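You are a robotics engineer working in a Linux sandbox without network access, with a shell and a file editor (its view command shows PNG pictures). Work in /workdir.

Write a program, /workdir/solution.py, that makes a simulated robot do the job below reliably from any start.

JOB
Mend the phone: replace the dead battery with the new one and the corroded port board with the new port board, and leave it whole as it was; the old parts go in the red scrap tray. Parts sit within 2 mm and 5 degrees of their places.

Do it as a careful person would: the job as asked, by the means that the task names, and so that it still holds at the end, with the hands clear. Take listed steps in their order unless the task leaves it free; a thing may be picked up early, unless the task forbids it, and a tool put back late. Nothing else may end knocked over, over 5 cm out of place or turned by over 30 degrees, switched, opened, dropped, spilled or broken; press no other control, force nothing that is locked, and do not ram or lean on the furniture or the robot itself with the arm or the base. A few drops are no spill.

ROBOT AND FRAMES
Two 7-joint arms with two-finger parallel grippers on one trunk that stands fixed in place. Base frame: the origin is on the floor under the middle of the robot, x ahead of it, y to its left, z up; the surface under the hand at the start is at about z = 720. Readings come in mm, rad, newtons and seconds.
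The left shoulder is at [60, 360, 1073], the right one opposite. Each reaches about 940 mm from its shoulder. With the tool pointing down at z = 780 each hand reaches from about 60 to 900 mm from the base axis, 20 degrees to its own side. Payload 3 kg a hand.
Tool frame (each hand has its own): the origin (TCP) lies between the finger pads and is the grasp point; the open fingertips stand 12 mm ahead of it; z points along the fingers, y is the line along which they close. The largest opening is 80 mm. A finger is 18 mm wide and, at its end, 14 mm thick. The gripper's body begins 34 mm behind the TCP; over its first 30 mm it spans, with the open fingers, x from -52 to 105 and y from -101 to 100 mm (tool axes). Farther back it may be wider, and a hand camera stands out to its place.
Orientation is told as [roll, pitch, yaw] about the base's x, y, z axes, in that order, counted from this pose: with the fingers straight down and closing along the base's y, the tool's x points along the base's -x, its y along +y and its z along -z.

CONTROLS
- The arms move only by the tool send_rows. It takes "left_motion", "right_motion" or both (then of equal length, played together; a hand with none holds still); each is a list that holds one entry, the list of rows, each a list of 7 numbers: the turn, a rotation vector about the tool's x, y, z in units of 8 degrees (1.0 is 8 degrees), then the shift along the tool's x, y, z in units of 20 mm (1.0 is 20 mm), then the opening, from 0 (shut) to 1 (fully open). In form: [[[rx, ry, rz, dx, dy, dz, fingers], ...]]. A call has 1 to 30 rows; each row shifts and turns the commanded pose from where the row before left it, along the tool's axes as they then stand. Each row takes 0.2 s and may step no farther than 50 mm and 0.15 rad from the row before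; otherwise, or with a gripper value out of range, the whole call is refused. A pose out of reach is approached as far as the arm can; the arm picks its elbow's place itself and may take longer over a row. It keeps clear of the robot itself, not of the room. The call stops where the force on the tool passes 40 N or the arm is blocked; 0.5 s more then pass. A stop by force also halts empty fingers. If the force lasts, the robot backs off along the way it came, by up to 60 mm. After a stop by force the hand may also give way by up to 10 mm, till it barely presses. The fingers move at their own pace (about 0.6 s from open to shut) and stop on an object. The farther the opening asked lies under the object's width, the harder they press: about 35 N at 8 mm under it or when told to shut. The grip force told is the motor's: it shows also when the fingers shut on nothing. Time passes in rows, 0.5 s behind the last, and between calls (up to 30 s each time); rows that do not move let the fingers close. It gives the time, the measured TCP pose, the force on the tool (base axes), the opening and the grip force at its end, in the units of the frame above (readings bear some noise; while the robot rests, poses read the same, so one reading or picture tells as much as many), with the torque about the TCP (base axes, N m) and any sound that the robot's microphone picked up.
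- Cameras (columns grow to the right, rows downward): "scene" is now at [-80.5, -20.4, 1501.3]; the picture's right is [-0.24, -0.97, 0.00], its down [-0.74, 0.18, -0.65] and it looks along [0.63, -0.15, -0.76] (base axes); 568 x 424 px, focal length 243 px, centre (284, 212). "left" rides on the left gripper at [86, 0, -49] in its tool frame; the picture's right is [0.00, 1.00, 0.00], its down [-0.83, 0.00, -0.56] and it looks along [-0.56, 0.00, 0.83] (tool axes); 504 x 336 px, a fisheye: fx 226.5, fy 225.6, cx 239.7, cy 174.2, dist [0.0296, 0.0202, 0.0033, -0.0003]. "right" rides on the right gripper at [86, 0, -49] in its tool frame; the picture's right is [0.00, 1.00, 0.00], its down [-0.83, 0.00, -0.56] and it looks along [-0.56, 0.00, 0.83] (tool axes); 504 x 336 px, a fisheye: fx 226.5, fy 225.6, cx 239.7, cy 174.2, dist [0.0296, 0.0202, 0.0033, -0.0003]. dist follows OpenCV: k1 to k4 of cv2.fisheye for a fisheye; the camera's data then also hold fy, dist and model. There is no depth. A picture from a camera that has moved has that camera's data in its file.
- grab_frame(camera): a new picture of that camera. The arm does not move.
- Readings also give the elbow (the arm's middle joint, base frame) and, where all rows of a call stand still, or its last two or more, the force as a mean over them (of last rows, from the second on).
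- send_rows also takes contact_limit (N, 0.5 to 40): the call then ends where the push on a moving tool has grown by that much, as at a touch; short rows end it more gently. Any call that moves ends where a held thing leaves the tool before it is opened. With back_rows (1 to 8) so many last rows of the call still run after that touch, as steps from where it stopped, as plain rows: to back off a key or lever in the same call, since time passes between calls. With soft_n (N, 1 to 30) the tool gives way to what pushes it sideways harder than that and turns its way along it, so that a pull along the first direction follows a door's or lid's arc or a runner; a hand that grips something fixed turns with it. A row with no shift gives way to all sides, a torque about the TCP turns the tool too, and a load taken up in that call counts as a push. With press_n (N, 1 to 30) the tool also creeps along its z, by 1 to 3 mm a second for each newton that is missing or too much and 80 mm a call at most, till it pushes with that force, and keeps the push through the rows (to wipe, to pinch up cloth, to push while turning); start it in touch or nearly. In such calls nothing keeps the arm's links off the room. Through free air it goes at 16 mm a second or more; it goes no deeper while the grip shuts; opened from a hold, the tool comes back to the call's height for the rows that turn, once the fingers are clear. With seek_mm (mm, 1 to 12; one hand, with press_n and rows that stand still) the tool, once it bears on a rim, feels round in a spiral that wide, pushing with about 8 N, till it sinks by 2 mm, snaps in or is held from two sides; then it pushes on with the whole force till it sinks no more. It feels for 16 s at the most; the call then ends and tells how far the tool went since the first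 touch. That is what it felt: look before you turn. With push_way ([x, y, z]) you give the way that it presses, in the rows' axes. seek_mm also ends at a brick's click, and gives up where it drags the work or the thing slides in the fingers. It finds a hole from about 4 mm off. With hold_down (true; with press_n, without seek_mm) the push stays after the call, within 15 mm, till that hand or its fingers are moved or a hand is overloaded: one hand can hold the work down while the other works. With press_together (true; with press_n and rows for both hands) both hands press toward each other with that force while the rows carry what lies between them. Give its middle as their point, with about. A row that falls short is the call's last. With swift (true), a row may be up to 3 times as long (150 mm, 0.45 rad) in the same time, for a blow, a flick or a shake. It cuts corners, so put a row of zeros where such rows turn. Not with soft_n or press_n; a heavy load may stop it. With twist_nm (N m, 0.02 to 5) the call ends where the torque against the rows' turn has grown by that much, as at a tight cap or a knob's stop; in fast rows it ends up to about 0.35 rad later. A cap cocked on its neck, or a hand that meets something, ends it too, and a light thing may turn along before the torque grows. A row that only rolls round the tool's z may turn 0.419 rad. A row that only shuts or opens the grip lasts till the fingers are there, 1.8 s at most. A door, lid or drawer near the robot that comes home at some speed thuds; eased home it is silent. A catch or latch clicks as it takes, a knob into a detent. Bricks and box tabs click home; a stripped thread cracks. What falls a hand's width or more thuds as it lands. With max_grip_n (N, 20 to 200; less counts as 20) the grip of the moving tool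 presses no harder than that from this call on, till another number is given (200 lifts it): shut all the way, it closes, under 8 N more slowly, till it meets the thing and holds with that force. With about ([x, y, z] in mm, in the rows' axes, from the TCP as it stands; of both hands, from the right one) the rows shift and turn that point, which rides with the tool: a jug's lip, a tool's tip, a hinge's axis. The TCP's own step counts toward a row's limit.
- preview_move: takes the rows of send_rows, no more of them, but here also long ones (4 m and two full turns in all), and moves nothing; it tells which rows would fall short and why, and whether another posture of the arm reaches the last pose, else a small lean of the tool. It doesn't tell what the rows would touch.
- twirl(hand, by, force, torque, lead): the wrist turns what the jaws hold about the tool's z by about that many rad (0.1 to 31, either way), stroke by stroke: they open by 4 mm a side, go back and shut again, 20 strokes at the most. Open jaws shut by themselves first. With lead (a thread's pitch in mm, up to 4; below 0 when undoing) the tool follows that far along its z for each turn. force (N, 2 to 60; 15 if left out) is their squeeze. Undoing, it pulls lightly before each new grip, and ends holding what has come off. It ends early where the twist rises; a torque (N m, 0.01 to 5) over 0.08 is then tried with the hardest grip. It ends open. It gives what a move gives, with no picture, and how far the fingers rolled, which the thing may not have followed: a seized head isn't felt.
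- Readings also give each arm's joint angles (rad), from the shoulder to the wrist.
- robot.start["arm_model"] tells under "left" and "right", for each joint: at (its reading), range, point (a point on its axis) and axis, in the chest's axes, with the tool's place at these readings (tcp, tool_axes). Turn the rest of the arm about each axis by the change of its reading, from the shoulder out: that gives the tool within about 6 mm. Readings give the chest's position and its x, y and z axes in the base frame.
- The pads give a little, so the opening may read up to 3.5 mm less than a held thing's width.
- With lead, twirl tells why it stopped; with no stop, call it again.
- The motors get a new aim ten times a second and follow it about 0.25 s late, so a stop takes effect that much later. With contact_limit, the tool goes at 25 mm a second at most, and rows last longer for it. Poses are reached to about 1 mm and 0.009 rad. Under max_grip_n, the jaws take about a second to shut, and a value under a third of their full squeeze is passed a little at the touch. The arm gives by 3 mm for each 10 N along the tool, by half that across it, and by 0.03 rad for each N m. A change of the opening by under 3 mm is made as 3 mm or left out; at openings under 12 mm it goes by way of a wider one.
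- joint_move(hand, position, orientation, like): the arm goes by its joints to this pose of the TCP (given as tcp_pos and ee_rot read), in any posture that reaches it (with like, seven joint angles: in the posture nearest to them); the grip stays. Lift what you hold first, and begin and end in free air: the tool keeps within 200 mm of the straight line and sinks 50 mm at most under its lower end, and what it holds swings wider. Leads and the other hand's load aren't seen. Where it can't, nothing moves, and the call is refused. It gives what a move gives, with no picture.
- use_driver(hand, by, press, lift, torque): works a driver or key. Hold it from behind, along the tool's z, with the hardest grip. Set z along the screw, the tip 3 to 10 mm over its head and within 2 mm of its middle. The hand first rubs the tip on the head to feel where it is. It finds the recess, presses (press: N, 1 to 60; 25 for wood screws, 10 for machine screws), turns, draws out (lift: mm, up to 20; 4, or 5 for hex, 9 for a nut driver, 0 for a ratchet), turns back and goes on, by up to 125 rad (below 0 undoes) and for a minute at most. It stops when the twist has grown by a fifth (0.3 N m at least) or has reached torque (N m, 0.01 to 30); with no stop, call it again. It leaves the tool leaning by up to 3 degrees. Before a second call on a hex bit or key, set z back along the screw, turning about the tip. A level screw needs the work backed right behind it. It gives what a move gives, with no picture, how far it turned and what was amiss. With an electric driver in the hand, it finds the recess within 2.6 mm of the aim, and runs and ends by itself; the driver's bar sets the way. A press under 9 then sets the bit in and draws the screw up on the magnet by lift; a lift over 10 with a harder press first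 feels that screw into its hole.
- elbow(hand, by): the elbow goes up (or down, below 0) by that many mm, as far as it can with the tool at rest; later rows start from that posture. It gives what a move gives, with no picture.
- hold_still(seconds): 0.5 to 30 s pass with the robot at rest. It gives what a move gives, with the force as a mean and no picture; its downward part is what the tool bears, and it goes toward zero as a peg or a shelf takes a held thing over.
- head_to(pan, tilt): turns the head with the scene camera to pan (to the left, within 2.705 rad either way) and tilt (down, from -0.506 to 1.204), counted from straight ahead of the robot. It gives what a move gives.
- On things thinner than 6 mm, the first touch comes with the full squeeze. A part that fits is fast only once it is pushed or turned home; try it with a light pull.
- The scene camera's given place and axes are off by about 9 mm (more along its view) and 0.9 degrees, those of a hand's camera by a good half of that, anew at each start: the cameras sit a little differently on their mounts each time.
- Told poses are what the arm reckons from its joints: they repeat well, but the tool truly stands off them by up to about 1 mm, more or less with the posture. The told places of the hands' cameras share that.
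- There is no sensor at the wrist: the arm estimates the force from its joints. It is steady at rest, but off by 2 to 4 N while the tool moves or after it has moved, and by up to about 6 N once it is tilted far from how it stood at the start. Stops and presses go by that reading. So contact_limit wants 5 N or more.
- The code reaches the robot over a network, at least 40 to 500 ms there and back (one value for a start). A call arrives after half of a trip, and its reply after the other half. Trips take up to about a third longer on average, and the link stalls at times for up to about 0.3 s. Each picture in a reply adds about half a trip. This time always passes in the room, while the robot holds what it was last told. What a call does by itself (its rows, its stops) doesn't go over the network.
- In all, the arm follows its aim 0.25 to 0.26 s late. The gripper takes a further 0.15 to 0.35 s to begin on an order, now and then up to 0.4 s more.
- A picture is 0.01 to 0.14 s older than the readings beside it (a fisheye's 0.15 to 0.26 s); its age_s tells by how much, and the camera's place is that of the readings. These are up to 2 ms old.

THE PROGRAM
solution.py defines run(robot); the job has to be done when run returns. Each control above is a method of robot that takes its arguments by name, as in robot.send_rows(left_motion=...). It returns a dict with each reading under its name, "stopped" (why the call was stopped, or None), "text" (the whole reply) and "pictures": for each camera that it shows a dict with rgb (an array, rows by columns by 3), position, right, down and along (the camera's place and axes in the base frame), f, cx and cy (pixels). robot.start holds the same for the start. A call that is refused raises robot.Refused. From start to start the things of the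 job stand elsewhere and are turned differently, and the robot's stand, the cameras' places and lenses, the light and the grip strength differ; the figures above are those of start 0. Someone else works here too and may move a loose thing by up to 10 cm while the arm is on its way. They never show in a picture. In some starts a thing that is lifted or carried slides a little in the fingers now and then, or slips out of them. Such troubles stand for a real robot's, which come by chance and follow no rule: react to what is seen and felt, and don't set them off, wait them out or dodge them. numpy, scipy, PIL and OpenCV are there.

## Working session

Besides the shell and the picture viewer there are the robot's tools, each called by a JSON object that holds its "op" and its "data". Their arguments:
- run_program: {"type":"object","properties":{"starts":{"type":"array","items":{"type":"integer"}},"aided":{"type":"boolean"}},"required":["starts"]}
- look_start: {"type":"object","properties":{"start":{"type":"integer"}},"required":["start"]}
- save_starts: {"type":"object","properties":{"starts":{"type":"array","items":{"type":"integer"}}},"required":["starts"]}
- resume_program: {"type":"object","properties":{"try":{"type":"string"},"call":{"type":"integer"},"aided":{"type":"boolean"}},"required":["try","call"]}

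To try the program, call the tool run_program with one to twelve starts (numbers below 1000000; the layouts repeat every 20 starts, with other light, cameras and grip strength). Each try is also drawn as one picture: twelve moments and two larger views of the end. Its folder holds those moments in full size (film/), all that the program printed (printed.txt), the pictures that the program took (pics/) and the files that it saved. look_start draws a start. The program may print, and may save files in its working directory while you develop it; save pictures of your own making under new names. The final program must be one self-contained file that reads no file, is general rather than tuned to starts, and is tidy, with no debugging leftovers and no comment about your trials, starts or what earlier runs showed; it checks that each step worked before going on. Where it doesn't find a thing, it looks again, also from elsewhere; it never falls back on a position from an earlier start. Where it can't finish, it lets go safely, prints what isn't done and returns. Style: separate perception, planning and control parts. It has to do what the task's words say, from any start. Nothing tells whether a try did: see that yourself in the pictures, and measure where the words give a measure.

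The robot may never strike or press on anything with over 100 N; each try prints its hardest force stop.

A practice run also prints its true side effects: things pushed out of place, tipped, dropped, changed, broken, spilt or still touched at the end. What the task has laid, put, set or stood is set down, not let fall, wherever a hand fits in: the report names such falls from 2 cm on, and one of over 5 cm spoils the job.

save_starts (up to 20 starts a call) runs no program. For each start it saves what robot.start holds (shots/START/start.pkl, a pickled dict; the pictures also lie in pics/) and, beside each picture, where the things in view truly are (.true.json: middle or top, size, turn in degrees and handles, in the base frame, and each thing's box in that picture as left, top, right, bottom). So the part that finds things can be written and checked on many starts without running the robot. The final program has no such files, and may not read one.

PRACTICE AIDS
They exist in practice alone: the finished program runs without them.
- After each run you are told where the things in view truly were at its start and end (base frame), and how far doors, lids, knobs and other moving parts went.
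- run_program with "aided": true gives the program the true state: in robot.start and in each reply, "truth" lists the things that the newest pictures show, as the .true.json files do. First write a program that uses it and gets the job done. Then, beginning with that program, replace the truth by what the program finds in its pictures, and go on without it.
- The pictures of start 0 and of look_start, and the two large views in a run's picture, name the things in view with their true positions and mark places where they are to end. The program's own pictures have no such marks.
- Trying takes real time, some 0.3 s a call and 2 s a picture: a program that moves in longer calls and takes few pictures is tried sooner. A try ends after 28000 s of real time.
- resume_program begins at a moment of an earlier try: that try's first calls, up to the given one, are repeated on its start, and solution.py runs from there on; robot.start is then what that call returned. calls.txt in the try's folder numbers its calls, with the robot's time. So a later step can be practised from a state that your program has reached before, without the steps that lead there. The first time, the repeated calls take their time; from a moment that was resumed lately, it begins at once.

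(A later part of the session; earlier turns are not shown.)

```bash
cd /workdir && wc -l src/*.py && cat src/a_geometry.py src/b_models.py
```

```text
  140 src/a_geometry.py
  182 src/b_models.py
  366 src/c_percept.py
  244 src/d_plan.py
  131 src/e_control.py
  263 src/f_job.py
 1326 total
"""Mend the phone: strip it, scrap the dead battery and corroded port board, rebuild it.

The file has five parts: geometry, models of the things, perception, planning and control,
followed by the job that ties them together. Lengths are in mm, angles in rad, forces in N.
A pose is a 4 x 4 matrix.
"""
from dataclasses import dataclass, replace
from functools import cache
from itertools import islice, product

import cv2
import numpy as np
from scipy import ndimage
from scipy.optimize import least_squares
from scipy.spatial.transform import Rotation


class Failed(Exception):
    """A step did not work; the message says what was seen or felt."""


# ======================================================================================
# Geometry
# ======================================================================================

def pose(x=0.0, y=0.0, z=0.0, yaw=0.0):
    c, s = np.cos(yaw), np.sin(yaw)
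    return np.array([[c, -s, 0, x], [s, c, 0, y], [0, 0, 1, z], [0, 0, 0, 1]], float)


def motion(shift=(0, 0, 0), turn=(0, 0, 0)):
    """The pose made of a shift and a rotation vector."""
    result = np.eye(4)
    result[:3, :3] = Rotation.from_rotvec(np.array(turn, float)).as_matrix()
    result[:3, 3] = shift
    return result


def inverse(frame):
    return np.linalg.inv(frame)


def transform(frame, points):
    return np.asarray(points, float) @ frame[:3, :3].T + frame[:3, 3]


def raised(frame, by):
    return pose(z=by) @ frame


def at_height(frame, z):
    return raised(frame, z - frame[2, 3])


def yaw_of(frame):
    return np.arctan2(frame[1, 0], frame[0, 0])


def tilt_of(frame):
    return np.arccos(min(1.0, abs(frame[2, 2])))


def levelled(frame):
    return pose(*frame[:3, 3], yaw_of(frame))


def turn_of(frame):
    return Rotation.from_matrix(frame[:3, :3]).as_rotvec()


def apart(one, other):
    """Level distance between two poses."""
    return np.linalg.norm(one[:2, 3] - other[:2, 3])


def turned(one, other):
    """The angle between two poses."""
    return np.linalg.norm(turn_of(inverse(one) @ other))


def wrapped(angle):
    return (angle + np.pi) % (2 * np.pi) - np.pi


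def unit(vectors):
    return vectors / (np.linalg.norm(vectors, axis=-1, keepdims=True) + 1e-12)


@dataclass
class Box:
    frame: np.ndarray       # at its middle
    half: np.ndarray

    def carried(self, frame):
        return Box(frame @ self.frame, self.half)

    def grown(self, by):
        return Box(self.frame, self.half + by)

    def holds(self, points):
        return np.all(np.abs(transform(inverse(self.frame), points)) < self.half, axis=-1)

    def hides(self, points, eye):
        start = transform(inverse(self.frame), eye)
        ray = transform(inverse(self.frame), points) - start + 1e-9
        one, other = (-self.half - start) / ray, (self.half - start) / ray
        enters, leaves = np.minimum(one, other).max(-1), np.maximum(one, other).min(-1)
        return (enters < leaves) & (enters < 1) & (leaves > 0)

    def meets(self, other):
        """Whether two boxes overlap: they do unless some axis separates them."""
        gap = other.frame[:3, 3] - self.frame[:3, 3]
        if np.linalg.norm(gap) > np.linalg.norm(self.half) + np.linalg.norm(other.half):
            return False
        mine, theirs = self.frame[:3, :3].T, other.frame[:3, :3].T
        axes = np.vstack([mine, theirs, np.cross(mine[:, None], theirs).reshape(9, 3)])
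        widths = np.abs(axes @ mine.T) @ self.half + np.abs(axes @ theirs.T) @ other.half
        return bool(np.all(np.abs(axes @ gap) <= widths + 1e-9))

    @property
    def top(self):
        return self.frame[2, 3] + np.abs(self.frame[2, :3]) @ self.half

    @property
    def bottom(self):
        return 2 * self.frame[2, 3] - self.top


def box(width, length, bottom, top, x=0.0, y=0.0):
    return Box(pose(x, y, (bottom + top) / 2), np.array([width, length, top - bottom]) / 2)


def placed(boxes, frame):
    return [solid.carried(frame) for solid in boxes]


def collide(ones, others):
    return any(one.meets(other) for one in ones for other in others)


# ======================================================================================
# Models. A thing's origin is the middle of its underside; x runs across the phone, y toward
# its camera end. An edge is told by a mix of red, green and blue that is higher inside it.
# ======================================================================================

TABLE = 720.0       # each arm counts its heights so that the table's top lies here
TEAL, BLUE, WARM, RED = (-1, 0.5, 0.5), (-1, 0, 1), (1, 0, -1), (1, -1, 0)
GREEN, YELLOW, LIGHT, DARK = (-1, 1, 0), (0, 1, -1), (0.3, 0.3, 0.3), (-0.3, -0.3, -0.3)


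@dataclass
class Edge:
    points: np.ndarray      # spots along the edge by corners of its cross-section by 3
    normals: np.ndarray
    colour: tuple
    spacing: float

    def silhouette(self, eye):
        """At each spot, the corner of the cross-section that looks outermost from eye."""
        rays = self.points - eye
        spread = np.einsum("nkc,nc->nk", rays, self.normals) / np.maximum(-rays[..., 2], 1)
        return self.points[np.arange(len(rays)), spread.argmax(axis=1)]


@dataclass(eq=False)
class Model:
    name: str
    size: tuple
    edges: list
    solids: list = None         # the room that it takes up; its bounding box if left out
    berth: float = 0.0          # the hand keeps this much farther off
    seat: np.ndarray = None     # where a part belongs in the phone
    catch: bool = False         # it snaps into its seat
    symmetric: bool = False     # it looks the same after half a turn

    def __post_init__(self):
        self.width, self.length, self.height = self.size
        self.solids = self.solids or [box(self.width, self.length, 0, self.height)]
        self.spots = np.concatenate([edge.points[:, -1] for edge in self.edges])
        self.radius = np.linalg.norm(self.spots[:, :2], axis=1).max()


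def edge_through(spots, normals, section, colour, spacing):
    """section is a height, or the (inset, height) corners of the side from the bottom up."""
    corners = [(0, section)] if np.isscalar(section) else section
    points = [[(*(spot - inset * normal), z) for inset, z in corners]
              for spot, normal in zip(spots, normals)]
    return [Edge(np.array(points), np.pad(normals, ((0, 0), (0, 1))), colour, spacing)]


def line(start, end, section, colour, spacing=2.0):
    """A straight edge with the inside on its left."""
    run = np.subtract(end, start)
    spots = np.linspace(start, end, max(2, round(np.hypot(*run) / spacing) + 1))
    normals = np.tile(unit(run[::-1] * [1, -1]), (len(spots), 1))
    return edge_through(spots, normals, section, colour, spacing)


def rectangle(x0, x1, y0, y1, section, colour, corner=1.0, spacing=1.5, sides="SENW"):
    ends = {"S": ((x0 + corner, y0), (x1 - corner, y0)),
            "E": ((x1, y0 + corner), (x1, y1 - corner)),
            "N": ((x1 - corner, y1), (x0 + corner, y1)),
            "W": ((x0, y1 - corner), (x0, y0 + corner))}
    return [edge for side in sides for edge in line(*ends[side], section, colour, spacing)]


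def circle(x, y, radius, z, colour, spacing=2.0):
    angles = np.linspace(0, 2 * np.pi, round(2 * np.pi * radius / spacing), endpoint=False)
    normals = np.column_stack([np.cos(angles), np.sin(angles)])
    return edge_through([x, y] + radius * normals, normals, z, colour, spacing)


def stripe(start, end, width, z, colour, spacing=2.0):
    side = unit(np.subtract(end, start))[::-1] * [1, -1] * width / 2
    return (line(start + side, end + side, z, colour, spacing)
            + line(end - side, start - side, z, colour, spacing))


def cover_edges(z):
    side = [(0, z), (0, z + 6.7), (1.5, z + 8.6)]
    return (rectangle(-29.9, 29.9, -62.9, 62.9, side, TEAL, corner=9, spacing=4)
            + rectangle(-22.7, -5.8, 38.4, 55.2, z + 8.8, DARK, corner=5, spacing=1)
            + circle(0.2, 50.3, 2.1, z + 8.8, WARM, spacing=1.5))


def bridge_edges(length):
    """The outline of a black plate that stands on a leg at either side."""
    return (rectangle(-26.5, 26.5, -length / 2, length / 2, [(0, 0.2), (0, 6.2)], DARK,
                      corner=1.5, spacing=3.5, sides="EW")
            + rectangle(-23, 23, -length / 2, length / 2, [(0, 4.8), (0, 6.2)], DARK,
                        corner=1.5, spacing=8, sides="NS"))


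def leaflet_model():
    """The instruction sheet: white paper with dark panels, leaning back from its foot."""
    lean = motion(turn=(np.radians(63), 0, 0))
    edges = (rectangle(-210, 210, 2, 220, 0, LIGHT, corner=5, spacing=10, sides="SEW")
             + rectangle(116, 181, 15, 110, 0, DARK, corner=5, spacing=8)
             + rectangle(-203, -104, 10, 112, 0, DARK, corner=5, spacing=10, sides="SE")
             + rectangle(-100, 203, 147, 245, 0, DARK, corner=5, spacing=10, sides="SE"))
    for edge in edges:
        edge.points = transform(lean, edge.points)
    sheet = box(420, 300, -150, 0, y=150).carried(lean)
    return Model("leaflet", (420, 135, 265), edges, [sheet], berth=15)


CLAMP_EDGES = (rectangle(-60, 60, -84.9, 84.9, [(0, 4), (0, 14), (1, 15.3)], DARK, 5, 4)
               + rectangle(-7, 7, 93, 105, [(2, 22), (0, 27), (2, 32)], YELLOW, 2, sides="EW"))
CLAMP_SOLIDS = [box(120, 170, 0, 15.3), box(34, 152, 15, 33), box(18, 32, 16, 36, y=89),
                box(62, 128, 28, 35.5), box(50, 86, 35, 37.1, y=-17), box(50, 30, 35, 37, y=41),
                box(14, 14, 35, 41, x=-14, y=47)]
MAIN_BOARD_EDGES = (rectangle(-25.2, 25.2, 26.2, 56.5, 36.7, BLUE, spacing=2, sides="EW")
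                    + rectangle(-3.2, 23, 31, 48, 39.5, WARM, spacing=2, sides="SW")
                    + rectangle(-19.3, -9, 28, 31.3, 38, WARM, corner=1.2, spacing=2))
PHONE = Model("phone", (120, 170, 44), CLAMP_EDGES + MAIN_BOARD_EDGES, CLAMP_SOLIDS)
CLOSED_PHONE = Model("phone", (120, 170, 44), CLAMP_EDGES + cover_edges(35), CLAMP_SOLIDS)
CLAMP_BASE = CLAMP_SOLIDS[0].top

TRAY_FLOOR = 4.0
TRAY = Model(
    "scrap tray", (130, 150, 28),
    rectangle(-65, 65, -75, 75, [(5, 0), (1, 3.7), (0.6, 28.3)], RED, corner=14, spacing=6),
    [box(130, 150, 0, TRAY_FLOOR), box(4, 150, 0, 28, x=-63), box(4, 150, 0, 28, x=63),
     box(130, 4, 0, 28, y=-73), box(130, 4, 0, 28, y=73)], symmetric=True)
MAT = Model(
    "mat of new parts", (130, 170, 10),
    rectangle(-64.9, 64.9, -84.7, 84.7, [(0, 0), (0, 3)], YELLOW, corner=12, spacing=6),
    [box(130, 170, 0, 3), box(22, 150, 0, 10)], symmetric=True)
LEAFLET = leaflet_model()
HOLDERS = (PHONE, TRAY, MAT)

COVER = Model("back cover", (60, 126, 8.8), cover_edges(0), seat=pose(0, 0, 35), catch=True)
COIL = Model(
    "coil plate", (53, 44, 6.2),
    bridge_edges(44) + circle(0, 0, 19.2, 6.3, WARM) + circle(0, 0, 7.5, 6.3, BLUE),
    seat=pose(0, -6, 35.5), catch=True, symmetric=True)
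SPEAKER = Model(
    "loudspeaker", (53, 19, 6.2),
    bridge_edges(19) + rectangle(-4.1, 20.2, -6.65, 6.65, 6.3, LIGHT, corner=2.5, spacing=0.9),
    seat=pose(0, -49, 35.5), catch=True)

CELL_SIDE = [(0, 0), (0, 5)]
NEW_BATTERY = Model(
    "new battery", (44, 58, 4.6),
    rectangle(-21.8, 21.8, -28.8, 24, CELL_SIDE, BLUE, spacing=2, sides="SEW")
    + line((21, 23.9), (-7, 23.9), 5, BLUE) + line((-10, 22.3), (-17, 22.3), 5, BLUE, 1)
    + rectangle(-21.8, 21.8, 24, 29.1, CELL_SIDE, RED, spacing=2, sides="ENW")
    + stripe((-14.7, 12), (-14.7, 16.5), 1.5, 5, LIGHT, 1)
    + stripe((-2.2, 12), (-2.2, 16.5), 1.4, 5, LIGHT, 1),
    seat=COIL.seat)
DEAD_BATTERY = Model(
    "dead battery", (44, 58, 4.6),
    line((-7, 23.9), (21, 23.9), 5, YELLOW)
    + rectangle(-21.8, 21.8, 24, 29.1, CELL_SIDE, YELLOW, spacing=2, sides="ENW")
    + stripe((-15, 0), (15, -25), 2.2, 5, RED) + stripe((15, 0), (-15, -25), 2.2, 5, RED),
    seat=COIL.seat)

BOARD_SIDE, SOCKET_SIDE, CHIP_SIDE = [(0, 0.3), (0, 1.4)], [(0, 2.4), (0, 3.3)], [(0, 1.4), (0, 3)]
NEW_BOARD = Model(
    "new port board", (44, 19, 3.3),
    line((21, 6.3), (13.5, 6.3), BOARD_SIDE, RED, 1.5)
    + line((-9.5, 6.3), (-21, 6.3), BOARD_SIDE, RED, 1.5)
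    + line((-13, -9.15), (-6.5, -9.15), BOARD_SIDE, RED, 1.5)
    + line((5.5, -9.15), (14, -9.15), BOARD_SIDE, RED, 1.5)
    + rectangle(-22, 21.8, 1, 6.3, BOARD_SIDE, RED, spacing=1, sides="EW")
    + rectangle(-21.8, -14.2, -8.4, 0, SOCKET_SIDE, GREEN, sides="EN")
    + rectangle(-4.9, 4.2, -9.5, -1.9, SOCKET_SIDE, GREEN, sides="ENW")
    + rectangle(14.8, 21.5, -6.4, 0.7, CHIP_SIDE, GREEN, sides="NW")
    + circle(9.2, -5.1, 2, 2.3, YELLOW, 1.5),
    seat=SPEAKER.seat)
OLD_BOARD = Model(
    "corroded port board", (44, 19, 3.3),
    rectangle(-21.8, -14.2, -8.4, 0, SOCKET_SIDE, GREEN)
    + rectangle(-4.9, 4.2, -9.5, -1.9, SOCKET_SIDE, GREEN, sides="S")
    + rectangle(14.8, 21.5, -6.4, 0.7, CHIP_SIDE, DARK, sides="SNW")
    + rectangle(-3.3, 9.3, 5.3, 9.3, [(0, 1.4), (0, 2.4)], DARK, sides="SW")
    + rectangle(-2.5, 8, 6.2, 7.9, 2.5, WARM, sides="NS")
    + circle(9.2, -5.1, 2, 2.3, WARM, 1.5) + circle(-8.4, -2.1, 1.9, 1.6, LIGHT, 1.5)
    + line((-1.5, 4), (-3.3, -1), 1.6, GREEN, 1) + line((14, 1.5), (10.5, 4.6), 1.6, GREEN, 1),
    seat=SPEAKER.seat)
```

```bash
cd /workdir && cat src/c_percept.py
```

```text
# ======================================================================================
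# Perception
# ======================================================================================

NOMINAL_MOUNT = np.array([[0, -0.8272, -0.5619, 86], [1, 0, 0, 0],
                          [0, -0.5619, 0.8272, -49], [0, 0, 0, 1]])
FISHEYE_RIM = 1.03      # angle off the axis at which the lens's picture ends
FAINT_EDGE = 5.0        # grey levels; a weaker step counts as no edge
FLAT = (0, 1, 5)        # freedoms of a thing that lies on a known surface: x, y, yaw
UPRIGHT = (0, 1, 2, 5)
FREE = (0, 1, 2, 3, 4, 5)
LIKELY, SURE, CLEAR = 0.5, 0.65, 0.8    # scores of a sighting
WORK_AREA, WORK_RADIUS = pose(600, 0, TABLE), 520       # the table within the arms' reach
STRAY = 130.0           # how far from its last place a thing is looked for in one picture


class View:
    """A picture, the pose of its camera, and the boxes that block part of its sight."""

    def __init__(self, picture, tool=None, mount=None, blockers=()):
        self.rgb = picture["rgb"].astype(np.float32)
        self.focal = np.array([picture["f"], picture.get("fy", picture["f"])])
        self.centre = np.array([picture["cx"], picture["cy"]])
        self.distortion = picture["dist"] if picture.get("model") == "fisheye" else None
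        self.tool, self.blockers = tool, list(blockers)
        if tool is None:
            self.camera = np.eye(4)
            self.camera[:3] = np.transpose([picture[key] for key in
                                            ("right", "down", "along", "position")])
        else:
            self.camera = tool @ mount

    def project(self, points, camera=None):
        local = transform(inverse(self.camera if camera is None else camera), points)
        if self.distortion is None:
            return self.centre + self.focal * local[..., :2] / np.maximum(local[..., 2:], 1)
        radius = np.linalg.norm(local[..., :2], axis=-1, keepdims=True) + 1e-9
        angle = np.arctan2(radius, local[..., 2:])
        bent = angle * np.polyval([*self.distortion[::-1], 1], angle ** 2)
        return self.centre + self.focal * local[..., :2] * bent / radius

    def sees(self, points, blockers=()):
        """Which points lie inside the picture with no box in front of them."""
        pixels = self.project(points)
        seen = np.all((pixels > 3) & (pixels < np.array(self.rgb.shape[1::-1]) - 4), axis=-1)
        eye = self.camera[:3, 3]
        seen &= unit(points - eye) @ self.camera[:3, 2] > np.cos(FISHEYE_RIM)
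        for solid in [*self.blockers, *blockers]:
            seen &= ~solid.grown(-1.2).hides(points, eye)
        return seen

    def sample(self, pixels):
        flat = pixels.reshape(len(pixels), -1, 2).astype(np.float32)
        values = cv2.remap(self.rgb, flat, None, cv2.INTER_CUBIC, borderMode=cv2.BORDER_REPLICATE)
        return values.reshape(*pixels.shape[:-1], 3)

    def from_above(self, grid, z):
        """The picture laid on the level plane at z, and the cells that it covers."""
        points = grid.points(z)
        return self.sample(self.project(points)), self.sees(points)


@dataclass
class Grid:
    """Square cells round a centre; the first index runs along x, the second along y."""
    centre: np.ndarray
    radius: float
    cell: float

    @property
    def half(self):
        return int(np.ceil(self.radius / self.cell))

    def points(self, z):
        steps = np.arange(-self.half, self.half + 1) * self.cell
        x, y = np.meshgrid(self.centre[0] + steps, self.centre[1] + steps, indexing="ij")
        return np.dstack([x, y, np.full_like(x, z)])

    def index(self, points):
        cells = np.rint((points[..., :2] - self.centre[:2]) / self.cell).astype(int) + self.half
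        cells = np.clip(cells, 0, 2 * self.half)
        return cells[..., 0], cells[..., 1]


@dataclass
class Sighting:
    pose: np.ndarray
    score: float        # share of the visible model edges that the pictures bear out


def candidates(view, model, guess, radius, swing=np.pi, count=4):
    """Rough poses of a level thing within radius and swing of guess, by matching its edges."""
    centre = guess[:3, 3]
    range_to = np.linalg.norm(view.camera[:3, 3] - centre)
    cell = max(min(model.radius / 28, 4), 0.6 * range_to / view.focal[0])
    places = Grid(centre, radius, cell)
    border = int(model.radius / cell) + 2
    area = Grid(centre, (places.half + border - 0.5) * cell, cell)

    @cache
    def layer(level):
        return view.from_above(area, centre[2] + level * 2 * cell)

    @cache
    def slopes(colour, level):
        image, seen = layer(level)
        smooth = cv2.GaussianBlur(image @ np.float32(colour), (0, 0), 1.1)
        slope = np.array(np.gradient(smooth)) * ndimage.binary_erosion(seen, border_value=1)
        return slope / (np.hypot(*slope) + np.float32(3))

    spots = []
    for edge in model.edges:
        stride = max(1, round(2.5 * cell / edge.spacing))
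        spots += [(slopes(edge.colour, round(point[2] / (2 * cell))), point[:2], normal[:2])
                  for point, normal in zip(edge.points[::stride, -1], edge.normals[::stride])]
    swing = min(swing, np.pi / 2) if model.symmetric else swing
    size, yaws = 2 * places.half + 1, yaw_of(guess) + np.arange(-swing, swing, np.pi / 48)
    scores = np.zeros((len(yaws), size, size), np.float32)
    for score, yaw in zip(scores, yaws):
        turn = pose(yaw=yaw)[:2, :2]
        for slope, point, normal in spots:
            i, j = np.rint(turn @ point / cell).astype(int) + border
            for component, weight in zip(slope, np.float32(turn @ normal)):
                score -= weight * component[i:i + size, j:j + size]
    found, points = [], places.points(centre[2])
    for _ in range(count):
        k, i, j = np.unravel_index(scores.argmax(), scores.shape)
        found.append(pose(*points[i, j], yaws[k]))
        scores[np.abs(wrapped(yaws - yaws[k])) < 0.5,
               max(i - 4, 0):i + 5, max(j - 4, 0):j + 5] = -np.inf
    return found


@dataclass
class EdgeMatches:
    """Model points, and for each the spot across its edge where the picture's step lies."""
    points: np.ndarray
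    pixels: np.ndarray
    normals: np.ndarray
    weights: np.ndarray

    def misses(self, view, frame, camera=None):
        offsets = view.project(transform(frame, self.points), camera) - self.pixels
        return np.sum(offsets * self.normals, axis=1)


def match_edges(view, model, frame, reach):
    """Search reach pixels to both sides of each visible model edge for its step in colour."""
    eye = transform(inverse(frame), view.camera[:3, 3])
    points = np.concatenate([edge.silhouette(eye) for edge in model.edges])
    outward = np.concatenate([edge.normals for edge in model.edges])
    colours = np.concatenate([[edge.colour] * len(edge.normals) for edge in model.edges])
    seen = view.sees(transform(frame, points), placed(model.solids, frame))
    if not seen.any():
        return EdgeMatches(np.zeros((0, 3)), np.zeros((0, 2)), np.zeros((0, 2)), np.zeros(0))
    points, outward, colours = points[seen], outward[seen], colours[seen]
    pixels, ahead, outside = (view.project(transform(frame, points + 0.3 * step))
                              for step in (0, np.cross([0, 0, 1], outward), outward))
    along = unit(ahead - pixels)
    across = along[:, ::-1] * [1, -1]
    across *= np.sign(np.sum((outside - pixels) * across, axis=1, keepdims=True))
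    offsets = np.arange(-reach - 2, reach + 2.01, 0.25)
    strips = (pixels[:, None, None] + across[:, None, None] * offsets[:, None, None]
              + along[:, None, None] * np.arange(-1.5, 2)[:, None])
    profiles = np.einsum("nsc,nc->ns", view.sample(strips).mean(axis=2), colours)
    steps = -12 * ndimage.gaussian_filter1d(profiles, 2.5, order=1, mode="nearest")
    before, middle, after = steps[:, 7:-9], steps[:, 8:-8], steps[:, 9:-7]
    peaks = np.where((middle >= before) & (middle > after), middle, 0)
    rows = np.arange(len(peaks))
    chosen = np.argmax(peaks * (1 - 0.4 * (offsets[8:-8] / reach) ** 2), axis=1)
    left, top, right = before[rows, chosen], middle[rows, chosen], after[rows, chosen]
    fine = np.clip(0.5 * (right - left) / (2 * top - left - right + 1e-9), -1, 1)
    found = pixels + across * (offsets[8:-8][chosen] + 0.25 * fine)[:, None]
    weights = np.clip((peaks[rows, chosen] - FAINT_EDGE) / (2 * FAINT_EDGE), 0, 1)
    return EdgeMatches(points, found, across, weights)


def agreement(views, matches, model, frame):
    hits = np.concatenate([(np.abs(match.misses(view, frame)) < 1) & (match.weights > 0)
                           for view, match in zip(views, matches)])
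    enough = (0.3 if model.seat is None else 0.5) * len(model.spots) * len(views)
    return hits.sum() / max(len(hits), enough)


def nudged(frame, values, freedoms=FREE):
    """The pose moved in its own axes; turns count in hundredths of a radian."""
    full = np.zeros(6)
    full[list(freedoms)] = values
    return frame @ motion(full[:3], full[3:] / 100)


def fit(views, model, guess, freedoms=FLAT, reaches=(6, 3, 1.5)):
    """Refine a thing's pose till its edges lie on those in the pictures."""
    frame = guess
    for reach in reaches:
        matches = [match_edges(view, model, frame, reach) for view in views]

        def residuals(values):
            moved = nudged(frame, values, freedoms)
            return np.concatenate([0.1 * values] + [match.weights * match.misses(view, moved)
                                                    for view, match in zip(views, matches)])

        solution = least_squares(residuals, np.zeros(len(freedoms)), loss="cauchy",
                                 f_scale=reach / 3, xtol=1e-4, ftol=1e-4)
        frame = nudged(frame, solution.x, freedoms)
    return Sighting(frame, agreement(views, matches, model, frame))


def best(sightings):
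    return max(sightings, key=lambda sighting: sighting.score)


def detect(views, model, guess, radius, swing=np.pi, freedoms=FLAT):
    """The best sighting of a level thing within radius and swing of guess."""
    return best(fit(views, model, rough, freedoms, (5, 3, 1.5))
                for rough in candidates(views[0], model, guess, radius, swing))


def fit_mount(views, model, guess, mount):
    """Where a camera truly sits on its hand, from several views of a thing at a known height."""
    frame = guess
    starts = [detect([view], model, guess, 35, 0.15, FREE).pose for view in views]
    for reach in (4, 3, 1.5, 1.5):
        matches = [match_edges(view, model, start, reach) for view, start in zip(views, starts)]

        def residuals(values):
            moved, seat = nudged(frame, values[6:], FLAT), nudged(mount, values[:6])
            return np.concatenate([0.1 * values] + [
                match.weights * match.misses(view, moved, view.tool @ seat)
                for view, match in zip(views, matches)])

        values = least_squares(residuals, np.zeros(9), loss="soft_l1", f_scale=0.4).x
        frame, mount = nudged(frame, values[6:], FLAT), nudged(mount, values[:6])
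        starts = [frame] * len(views)
        for view in views:
            view.camera = view.tool @ mount
    return mount, Sighting(frame, agreement(views, matches, model, frame))


def fit_hold(view, part, hold):
    """The tool's pose in the frame of a held part: hold, unless the part is seen to have slid."""
    expected = view.tool @ inverse(hold)
    sighting = best(fit([view], part, expected @ pose(y=slide), (0, 1, 2, 3, 4))
                    for slide in (0, -4, 4, -8, 8))
    tipped = abs(turn_of(inverse(expected) @ sighting.pose)[0])
    slid = apart(expected, sighting.pose) > 2 or tipped * part.length > 3
    return inverse(sighting.pose) @ view.tool if slid and sighting.score > SURE else hold


class Bench:
    """What is known of the bench: where each thing lies and where the table is bare."""

    def __init__(self, view):
        """Take stock from a picture of the whole bench."""
        self.places, self.unseen = {}, []
        for thing in (*HOLDERS, LEAFLET):
            model = CLOSED_PHONE if thing is PHONE else thing
            sighting = detect([view], model, WORK_AREA, WORK_RADIUS)
            if sighting.score > {PHONE: CLEAR, LEAFLET: LIKELY}.get(thing, SURE):
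                self.places[thing] = sighting.pose
            elif thing is not LEAFLET:
                raise Failed(f"the {thing.name} is not in sight")
        self.grid = Grid(self.places[PHONE][:2, 3].copy(), 420, 4)
        self.margins = ndimage.distance_transform_edt(self._bare_table(view)) * self.grid.cell
        self.places.update({part: self.seat(part)
                            for part in (COVER, COIL, SPEAKER, DEAD_BATTERY, OLD_BOARD)})
        on_mat = pose(*self.places[MAT][:2, 3], TABLE + MAT.height, yaw_of(self.places[PHONE]))
        self.places.update({NEW_BATTERY: on_mat, NEW_BOARD: on_mat})

    def _bare_table(self, view):
        """The cells of the patch that has the colour of the table round the holders."""
        image, seen = view.from_above(self.grid, TABLE)
        points = self.grid.points(TABLE)
        known = np.any([holder.solids[0].grown(18).carried(self.places[holder]).holds(points)
                        for holder in HOLDERS], axis=0)
        border = ndimage.binary_dilation(known, iterations=4) & ~known
        tone = np.log(cv2.GaussianBlur(image, (0, 0), 1).clip(0) + 10)
        tone -= np.median(tone[border], axis=0)
        alike = seen & (np.ptp(tone, axis=-1) < 0.1) & (np.abs(tone.mean(axis=-1)) < 0.35)
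        patches, _ = ndimage.label(ndimage.binary_opening(alike | known, iterations=2))
        table = patches == np.bincount(patches[border & alike]).argmax()
        return ndimage.binary_closing(table, iterations=2)

    def margin(self, points):
        """How far points keep from the table's edge and from unknown things on it."""
        return self.margins[self.grid.index(points)].min()

    def solids(self, without=None):
        return self.unseen + [solid.grown(thing.berth) for thing, place in self.places.items()
                              if thing is not without for solid in placed(thing.solids, place)]

    def seat(self, part):
        return self.places[PHONE] @ part.seat

    def lying_on(self, holder):
        room = box(holder.width, holder.length, -5, 60).carried(self.places[holder])
        return [part for part, place in self.places.items()
                if part.seat is not None and room.holds(place[:3, 3])]

    def looks_of(self, holder):
        """A holder's model, partly hidden by what lies on it."""
        into = inverse(self.places[holder])
        return replace(holder, solids=holder.solids + [
            part.solids[0].carried(into @ self.places[part]) for part in self.lying_on(holder)])

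    def rested(self, part, place):
        """The pose of a part that lies level on whatever is under place."""
        seat, place = self.seat(part), levelled(place)
        if apart(place, seat) < 3 and turned(place, seat) < 0.1:
            return at_height(place, seat[2, 3])
        under = box(part.width - 4, part.length - 4, -500, 3).carried(place)
        tops = [solid.top for solid in self.solids(without=part) if solid.meets(under)]
        return at_height(place, max([TABLE] + [top for top in tops if top < under.top]))

    def shift(self, by):
        """Move the whole map along the table."""
        self.places = {thing: pose(*by) @ place for thing, place in self.places.items()}
        self.grid.centre += by

    def note(self, thing, place):
        """Record a thing's place; what lies on a holder goes along with it."""
        for part in self.lying_on(thing) if thing in HOLDERS else ():
            self.places[part] = place @ inverse(self.places[thing]) @ self.places[part]
        self.places[thing] = place

    def track(self, views):
        """Follow the holders that the views show; gives those that were found."""
        found = []
        for holder in HOLDERS:
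            last = self.places[holder]
            if np.mean([view.sees(transform(last, holder.spots)) for view in views]) > 0.25:
                sighting = self._spot_holder(views, holder, last)
                if sighting.score > SURE:
                    found.append(holder)
                    # A view from the side is too coarse to tell of a small shift.
                    if (apart(views[0].camera, last) < holder.radius
                            or apart(sighting.pose, last) > 3 or turned(sighting.pose, last) > 0.03):
                        self.note(holder, sighting.pose)
        return found

    def spot(self, views, thing, guess):
        """The best sighting of a thing at guess or, failing that, round it."""
        if thing in HOLDERS:
            return self._spot_holder(views, thing, guess)
        self.track(views)
        sightings = [self._measure(views, thing, guess)]
        for height in sorted(TABLE + np.array([5, 20, 37]), key=lambda z: abs(z - guess[2, 3])):
            if best(sightings).score < CLEAR:
                sightings += [self._measure(views, thing, rough) for rough in
                              candidates(views[0], thing, at_height(guess, height), STRAY)]
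        return best(sightings)

    def _spot_holder(self, views, holder, guess):
        model = self.looks_of(holder)
        sighting = fit(views, model, guess)
        if sighting.score < CLEAR:
            return best([sighting, detect(views, model, guess, STRAY, swing=np.pi / 2)])
        return sighting

    def _measure(self, views, part, guess):
        """A part near guess: at rest on what is under it, unless the views tell otherwise."""
        free = fit(views, part, fit(views, part, guess, UPRIGHT).pose, FREE, (4, 2, 1.5))
        flat = fit(views, part, self.rested(part, free.pose), FLAT, (3, 1.5))
        return flat if flat.score > free.score - 0.08 else free
```

```bash
cd /workdir && cat src/d_plan.py src/e_control.py
```

```text
# ======================================================================================
# Planning
# ======================================================================================

WIDEST, FINGERTIP = 80.0, 12.0
CARRY_HEIGHTS = TABLE + np.array([50, 58, 60, 62, 66, 72, 85, 120, 180, 260, 340])
LOOK_HEIGHT = TABLE + 62        # the least one of the tool; the fingertips just clear the phone
# The tool with its fingertips at the origin, closing along x, its camera toward y.
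ACROSS = np.array([[0, 1, 0, 0], [1, 0, 0, 0], [0, 0, -1, FINGERTIP], [0, 0, 0, 1]])
TABLETOP = box(4000, 4000, 0, TABLE)
PULLS = (0, 35, 70, 105)        # toward the shoulder, to look at what is nearly out of reach


def hand_solids(opening, shut=None):
    """The hand in the tool's frame, with the room that the fingers sweep to the width shut."""
    inner = (opening if shut is None else shut) / 2
    solids = [box(92, 204, -130, -34, x=-6), box(80, 60, -90, -34, x=70)]
    for side, (width, thickness, back, front) in product(
            (1, -1), [(18, 14, -3, FINGERTIP), (22, 27, -34, -3)]):
        outer = opening / 2 + thickness
        solids.append(box(width, outer - inner, back, front, y=side * (inner + outer) / 2))
    return solids


class Reach:
    """What one arm can reach, reckoned from its lengths and the range of its last joint."""

    def __init__(self, start, side):
        model = start["arm_model"][side]
        points, axes = np.array(model["point"]), np.array(model["axis"])
        hand = model["tcp"] - points[4]
        self.shoulder = start["chest position"] + points[0] @ np.array(start["chest axes"])
        self.span = 0.98 * np.linalg.norm(points[[3, 4]] - points[[0, 3]], axis=1).sum()
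        self.behind, self.beside = abs(hand @ axes[-1]), np.linalg.norm(np.cross(hand, axes[-1]))
        self.sense = -np.sign(axes[-1] @ model["tool_axes"][2])
        self.limits = model["range"][-1]
        self.middle = 0.0       # yaw less bearing at which the last joint is in mid-range
        self.rest = motion(self.shoulder + [330, 0, 40], (0, np.pi, 0))

    def bearing(self, tool):
        return np.arctan2(*(tool[:2, 3] - self.shoulder[:2])[::-1])

    def note_wrist(self, tool, angle):
        self.middle = (yaw_of(tool) - self.bearing(tool)
                       - self.sense * (angle - np.mean(self.limits)))

    def twist(self, tool):
        return wrapped(yaw_of(tool) - self.bearing(tool) - self.middle)

    def slack(self, tool):
        shoulder = transform(inverse(tool), self.shoulder)
        return self.span - np.hypot(np.hypot(*shoulder[:2]) - self.beside,
                                    shoulder[2] + self.behind)

    def covers(self, tool):
        return self.slack(tool) > 0 and abs(self.twist(tool)) < np.ptp(self.limits) / 2 - 0.3

    def leaning(self, frame, angle):
        """The frame tipped about its origin so that its top comes toward the shoulder."""
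        bearing = self.bearing(frame)
        turn = angle * np.array([np.sin(bearing), -np.cos(bearing), 0])
        return motion(frame[:3, 3], turn) @ motion(-frame[:3, 3]) @ frame

    def path(self, start, end, step, eased=False):
        """Poses on the straight way to end, turning the way round that the wrist allows."""
        spin = self.twist(end) - self.twist(start) + self.bearing(end) - self.bearing(start)
        lean = turn_of(inverse(start) @ pose(yaw=-spin) @ end)
        shift = end[:3, 3] - start[:3, 3]
        rows = max(np.linalg.norm(shift) / step, (abs(spin) + np.linalg.norm(lean)) / 0.14)
        shares = np.linspace(0, 1, int(rows * (np.pi / 2 if eased else 1)) + 2)[1:]
        waypoints = []
        for share in (1 - np.cos(np.pi * shares)) / 2 if eased else shares:
            waypoints.append(pose(yaw=share * spin) @ start @ motion(turn=share * lean))
            waypoints[-1][:3, 3] = start[:3, 3] + share * shift
        return waypoints


def fits(reach, tool, solids, obstacles):
    return reach.covers(tool) and not collide(placed(solids, tool), obstacles)


def route(reach, start, end, solids, obstacles):
    """The corners of the lowest clear way up from start and over to above end."""
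    solids = [solid.grown(3) for solid in solids]
    for height in np.unique(CARRY_HEIGHTS.clip(max(start[2, 3], end[2, 3]))):
        corners = [at_height(start, height), at_height(end, height)]
        if not any(collide(placed(solids, tool), obstacles) for tool in reach.path(*corners, 10)):
            return corners
    raise Failed("the way is blocked")


def stance(place, extent):
    """A tool pose whose camera looks steeply down on a thing of this extent along its y."""
    camera_height = max(106, 0.8 * extent + 20)
    tool = levelled(place) @ pose(y=0.42 * extent - 70, z=camera_height - 61) @ ACROSS
    return at_height(tool, max(tool[2, 3], LOOK_HEIGHT))


def stereo_stances(reach, place, size, obstacles):
    """Pairs of tool poses, side by side, from which to look at a place; the best first."""
    solids = [solid.grown(5) for solid in hand_solids(WIDEST)[:2]]
    inward = unit(reach.shoulder[:2] - place[:2, 3])
    options = product(PULLS, np.radians([0, 45, -45, 90, -90, 135, -135, 180]))
    for pull, turn in sorted(options, key=lambda option: option[0] + 70 * abs(option[1])):
        extent = np.abs([np.sin(turn), np.cos(turn)]) @ size[:2]
        middle = pose(*pull * inward) @ stance(levelled(place) @ pose(yaw=turn), extent)
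        pair = [middle @ pose(y=side) for side in (-28, 28)]
        if all(fits(reach, tool, solids, obstacles) for tool in pair):
            yield pair


def circling_stances(reach, place, extent, obstacles):
    """Tool poses from which to look at a place from all sides.

    They stand by turns left and right of it: views that all turn about one axis could not
    tell a turn of the camera on the hand from a turn of the thing.
    """
    solids = [solid.grown(20) for solid in hand_solids(WIDEST)]
    inward = unit(reach.shoulder[:2] - place[:2, 3])
    for sixth in (0, 1, 2, -1, -2, 3):
        tool = stance(levelled(place) @ pose(yaw=sixth * np.pi / 3), extent)
        options = [pose(*pull * inward) @ tool @ pose(y=35 * (-1) ** sixth) for pull in PULLS]
        yield from islice((tool for tool in options if fits(reach, tool, solids, obstacles)), 1)


@dataclass
class Grip:
    part: Model
    hold: np.ndarray        # the tool's pose in the part's frame
    width: float            # of the part between the fingers
    opening: float          # of the fingers before and after
    plain: bool             # upright and across the part, as its seat wants it
    by_touch: bool = False  # the fingertips first come to stand on the ribs of the pocket


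def grips(part):
    """All ways to hold a part, the best first."""
    lowest = 1.8 if part.catch else 0.9
    lifts = np.linspace(lowest, part.height - 1.6, 3)
    shifts = (0, -part.length / 4, part.length / 4) if part.length > 40 else (0,)
    for lean, quarters, lift, shift in product((0, 0.3, -0.3), (0, 2, 1, 3), lifts, shifts):
        width = part.size[quarters % 2]
        if width + 10 <= WIDEST and not (quarters % 2 and shift):
            hold = pose(0, shift, lift, quarters * np.pi / 2) @ motion(turn=(lean, 0, 0))
            hold = raised(hold, 9 * abs(lean)) @ ACROSS
            yield Grip(part, hold, width, width + 10, plain=not (lean or quarters % 2))


def can_hold(reach, grip, place, obstacles):
    solids = hand_solids(grip.opening, grip.width)
    return fits(reach, place @ grip.hold, solids, [TABLETOP, *obstacles])


class Seat:
    """The goal of a part's own place in the phone."""
    holder = PHONE

    def reached(self, bench, part, within=1.4):
        seat, place = bench.seat(part), bench.places[part]
        return (apart(seat, place) < within and turned(seat, place) < within / 20
                and abs(seat[2, 3] - place[2, 3]) < within + 0.8)

    def spots(self, bench, reach, grip):
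        seat = bench.seat(grip.part)
        if grip.plain and can_hold(reach, grip, raised(seat, 4), bench.solids(without=grip.part)):
            yield seat


class Scrap:
    """The goal of lying in the scrap tray."""
    holder = TRAY

    def reached(self, bench, part):
        inside = box(TRAY.width - 4, TRAY.length - 4, 0, TRAY.height).carried(bench.places[TRAY])
        return inside.holds(transform(bench.places[part], part.spots)).all()

    def spots(self, bench, reach, grip):
        obstacles = [solid.grown([4, 4, 0]) for solid in bench.solids(without=grip.part)]
        offsets = sorted(product(range(-40, 41, 8), repeat=2),
                         key=lambda offset: np.hypot(offset[0] / 3, abs(offset[1]) - 30))
        for lean, quarters, offset in product((0, 0.15, 0.3), range(4), offsets):
            flat = bench.places[TRAY] @ pose(*offset, TRAY_FLOOR, quarters * np.pi / 2)
            spot = reach.leaning(flat, lean)
            if not reach.covers(spot @ grip.hold):
                continue
            load = placed(grip.part.solids + placed(hand_solids(grip.opening), grip.hold), spot)
            spot = raised(spot, flat[2, 3] - min(solid.bottom for solid in load))
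            if (can_hold(reach, grip, raised(spot, 0.5), obstacles)
                    and not collide(placed(grip.part.solids, raised(flat, 0.5)), obstacles)):
                yield spot


class Aside:
    """The goal of lying on the bare table, with room round it for the fingers."""
    holder = None

    def reached(self, bench, part):
        return bench.places[part][2, 3] < TABLE + 2.5

    def spots(self, bench, reach, grip):
        part, phone = grip.part, bench.places[PHONE]
        obstacles = [solid.grown([8, 8, 0]) for solid in bench.solids(without=part)]
        room = [box(part.width + 38, part.length + 12, 0, part.height)]
        footprint = np.array(list(product(*[np.linspace(-0.5, 0.5, 7)] * 2, [0]))) * part.size
        options = []
        for x, y, turn in product(*[range(-300, 301, 12)] * 2, (0, np.pi / 2, -np.pi / 2)):
            spot = phone @ pose(x, y, 0, turn)
            margin = bench.margin(transform(spot, footprint))
            if margin > 15:
                options.append((np.hypot(x, y) + 50 * abs(turn) + 4 * max(45 - margin, 0), spot))
        for _, spot in sorted(options, key=lambda option: option[0]):
            if (reach.slack(spot @ grip.hold) > 8 and not collide(placed(room, spot), obstacles)
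                    and can_hold(reach, grip, spot, obstacles)):
                yield spot


SEAT, SCRAP, ASIDE = Seat(), Scrap(), Aside()


def first(options):
    return next(iter(options), None)


def usable_grips(bench, reach, part):
    """The grips with which an arm can take a part from where it lies."""
    place, obstacles = bench.places[part], bench.solids(without=part)
    seated = SEAT.reached(bench, part, within=2)
    for grip in grips(part):
        if not seated:
            if can_hold(reach, grip, place, obstacles):
                yield grip
        elif grip.plain and can_hold(reach, grip, raised(place, 4), obstacles):
            yield grip if part.catch else replace(grip, opening=grip.width + 3, by_touch=True)


def plan_transfer(bench, reaches, part, goal):
    """The arm's reach, the grip and the goal of a part's next move; aside first, if need be."""
    for stage, reach in product((goal, ASIDE), reaches):
        for grip in usable_grips(bench, reach, part):
            if first(stage.spots(bench, reach, grip)) is not None:
                return reach, grip, stage
    raise Failed(f"no hand can get at the {part.name}")


# ======================================================================================
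# Control
# ======================================================================================

FINGERS_DOWN = np.diag([-1.0, 1, -1, 1])
ROW_SHIFT, ROW_TURN, ROWS_PER_CALL = 20.0, np.radians(8), 30
TOUCH_FORCE, GRIP_FORCE, PUSH_FORCE = 5, 20, 29
GIVE_ACROSS = 0.15      # mm for each newton
STANDOFF = 7.0          # the last stretch before a touch, which is crept


class Arm:
    """One arm: where it is told to be (aim), where it is (tool) and what it feels and hears."""

    def __init__(self, robot, side):
        self.robot, self.side = robot, side
        self.reach = Reach(robot.start, side)
        self.mount, self.height_error, self.calibrated = NOMINAL_MOUNT, 0.0, False
        self.grip, self.heard = None, ""
        self._read(robot.start)
        self.aim, self.aim_opening = self.tool, WIDEST

    def _read(self, reply):
        turn = Rotation.from_euler("xyz", reply[f"{self.side}_ee_rot"]).as_rotvec()
        told = motion(reply[f"{self.side}_tcp_pos"], turn) @ FINGERS_DOWN
        self.tool = raised(told, -self.height_error)
        self.opening = reply[f"{self.side}_opening"]
        self.force = np.array(reply[f"{self.side}_ft_force"])
        self.reach.note_wrist(self.tool, reply[f"{self.side}_joint angles"][-1])
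        self.heard += str(reply.get("heard", ""))

    def _follow(self, waypoints, **options):
        """Play one row for each waypoint; gives why the robot stopped early, or None."""
        for begin in range(0, len(waypoints), ROWS_PER_CALL):
            rows, aims = [], [self.aim]
            for waypoint in waypoints[begin:begin + ROWS_PER_CALL]:
                step = inverse(aims[-1]) @ waypoint
                # Rows count in hundredths, so each one takes up what the last left over.
                row = np.round([*turn_of(step) / ROW_TURN, *step[:3, 3] / ROW_SHIFT], 2)
                aims.append(aims[-1] @ motion(row[3:] * ROW_SHIFT, row[:3] * ROW_TURN))
                rows.append([*row.tolist(), float(self.aim_opening / WIDEST)])
            try:
                reply = self.robot.send_rows(**{f"{self.side}_motion": [rows]}, **options)
            except self.robot.Refused as refusal:
                raise Failed(f"the robot refused a move: {refusal}") from refusal
            self._read(reply)
            self.aim = aims[-1]
            stop = reply["stopped"]
            if stop:
                nearest = min(aims, key=lambda aim: np.linalg.norm(aim[:3, 3] - self.tool[:3, 3]))
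                on_line = "row's line" in stop and apart(nearest, self.tool) < 1.5
                self.aim = at_height(nearest, self.tool[2, 3]) if on_line else self.tool
                return stop
        return None

    def solids(self):
        """The hand and what it holds, in the tool's frame."""
        load = placed(self.grip.part.solids, inverse(self.grip.hold)) if self.grip else []
        return hand_solids(max(self.opening, self.aim_opening), self.opening) + load

    def move(self, *targets, step=40.0, still=0):
        """Move through free air from target to target, easing in and out."""
        waypoints = [waypoint for start, end in zip((self.aim, *targets), targets)
                     for waypoint in self.reach.path(start, end, step, eased=True)]
        goal = targets[-1]
        for _ in range(3):
            stop = self._follow(waypoints + [goal] * still)
            if stop:
                raise Failed(f"the {self.side} hand was {stop}")
            if np.linalg.norm((goal - self.tool)[:3, 3]) < 3 and turned(goal, self.tool) < 0.025:
                return
            self.aim = self.tool
            waypoints = self.reach.path(self.aim, goal, 10)
        raise Failed(f"the {self.side} hand does not reach {goal[:3, 3].round()}")

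    def creep(self, depth, step=0.6):
        """Go straight down by depth or till something is touched; true if it was."""
        waypoints = self.reach.path(self.aim, raised(self.aim, -depth), step)
        return bool(self._follow(waypoints, contact_limit=TOUCH_FORCE))

    def descend(self, target, beyond=0.0, within=1.5):
        """From above, line up on target and come down on it; true if something was touched."""
        near = raised(target, STANDOFF)
        depth = self.tool[2, 3] - near[2, 3]
        if depth > 8 and self.creep(depth, step=3):
            return True
        self.move(near, step=10)
        for _ in range(4):
            error = (near - self.tool)[:3, 3]
            if np.abs(error[:2]).max() <= within:
                break
            self._follow([pose(*0.6 * error[:2]) @ self.aim])
        return self.creep((self.aim[2, 3] + self.tool[2, 3]) / 2 - target[2, 3] + beyond)

    def open_to(self, width, rise):
        self.aim_opening = min(width, WIDEST)
        self._follow([raised(self.aim, rise)] * 3)
        self.grip = None

    def close(self):
        self.aim_opening = 0
        self._follow([self.aim] * 4, max_grip_n=GRIP_FORCE)

    def holds(self):
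        return self.grip is not None and abs(self.opening - self.grip.width) < 5

    def push_till_snap(self):
        """From a touch, push straight down ever harder, then ease off; true if a catch took."""
        rest, way, self.heard = self.force, [self.aim], ""
        while "snap" not in self.heard and self.force[2] < PUSH_FORCE and len(way) < 11:
            sideways = np.clip(GIVE_ACROSS * (self.force - rest)[:2], -0.8, 0.8)
            if self._follow([pose(*sideways, -1.8) @ self.aim]):
                break
            way.append(self.aim)
        self._follow(way[::-1])
        return "snap" in self.heard

    def set_height(self, height):
        """From now on, count the tool's present height as this one. The camera's stays."""
        error = self.tool[2, 3] - height
        self.height_error += error
        self.tool, self.aim = raised(self.tool, -error), raised(self.aim, -error)
        self.mount = raised(self.mount, -error)

    def look(self):
        picture = self.robot.grab_frame(camera=self.side)["pictures"][self.side]
        fingers = [solid.grown(2.5) for solid in hand_solids(self.opening)[2:]]
        load = placed(self.grip.part.solids, inverse(self.grip.hold)) if self.grip else []
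        return View(picture, self.tool, self.mount, placed(fingers + load, self.tool))
```

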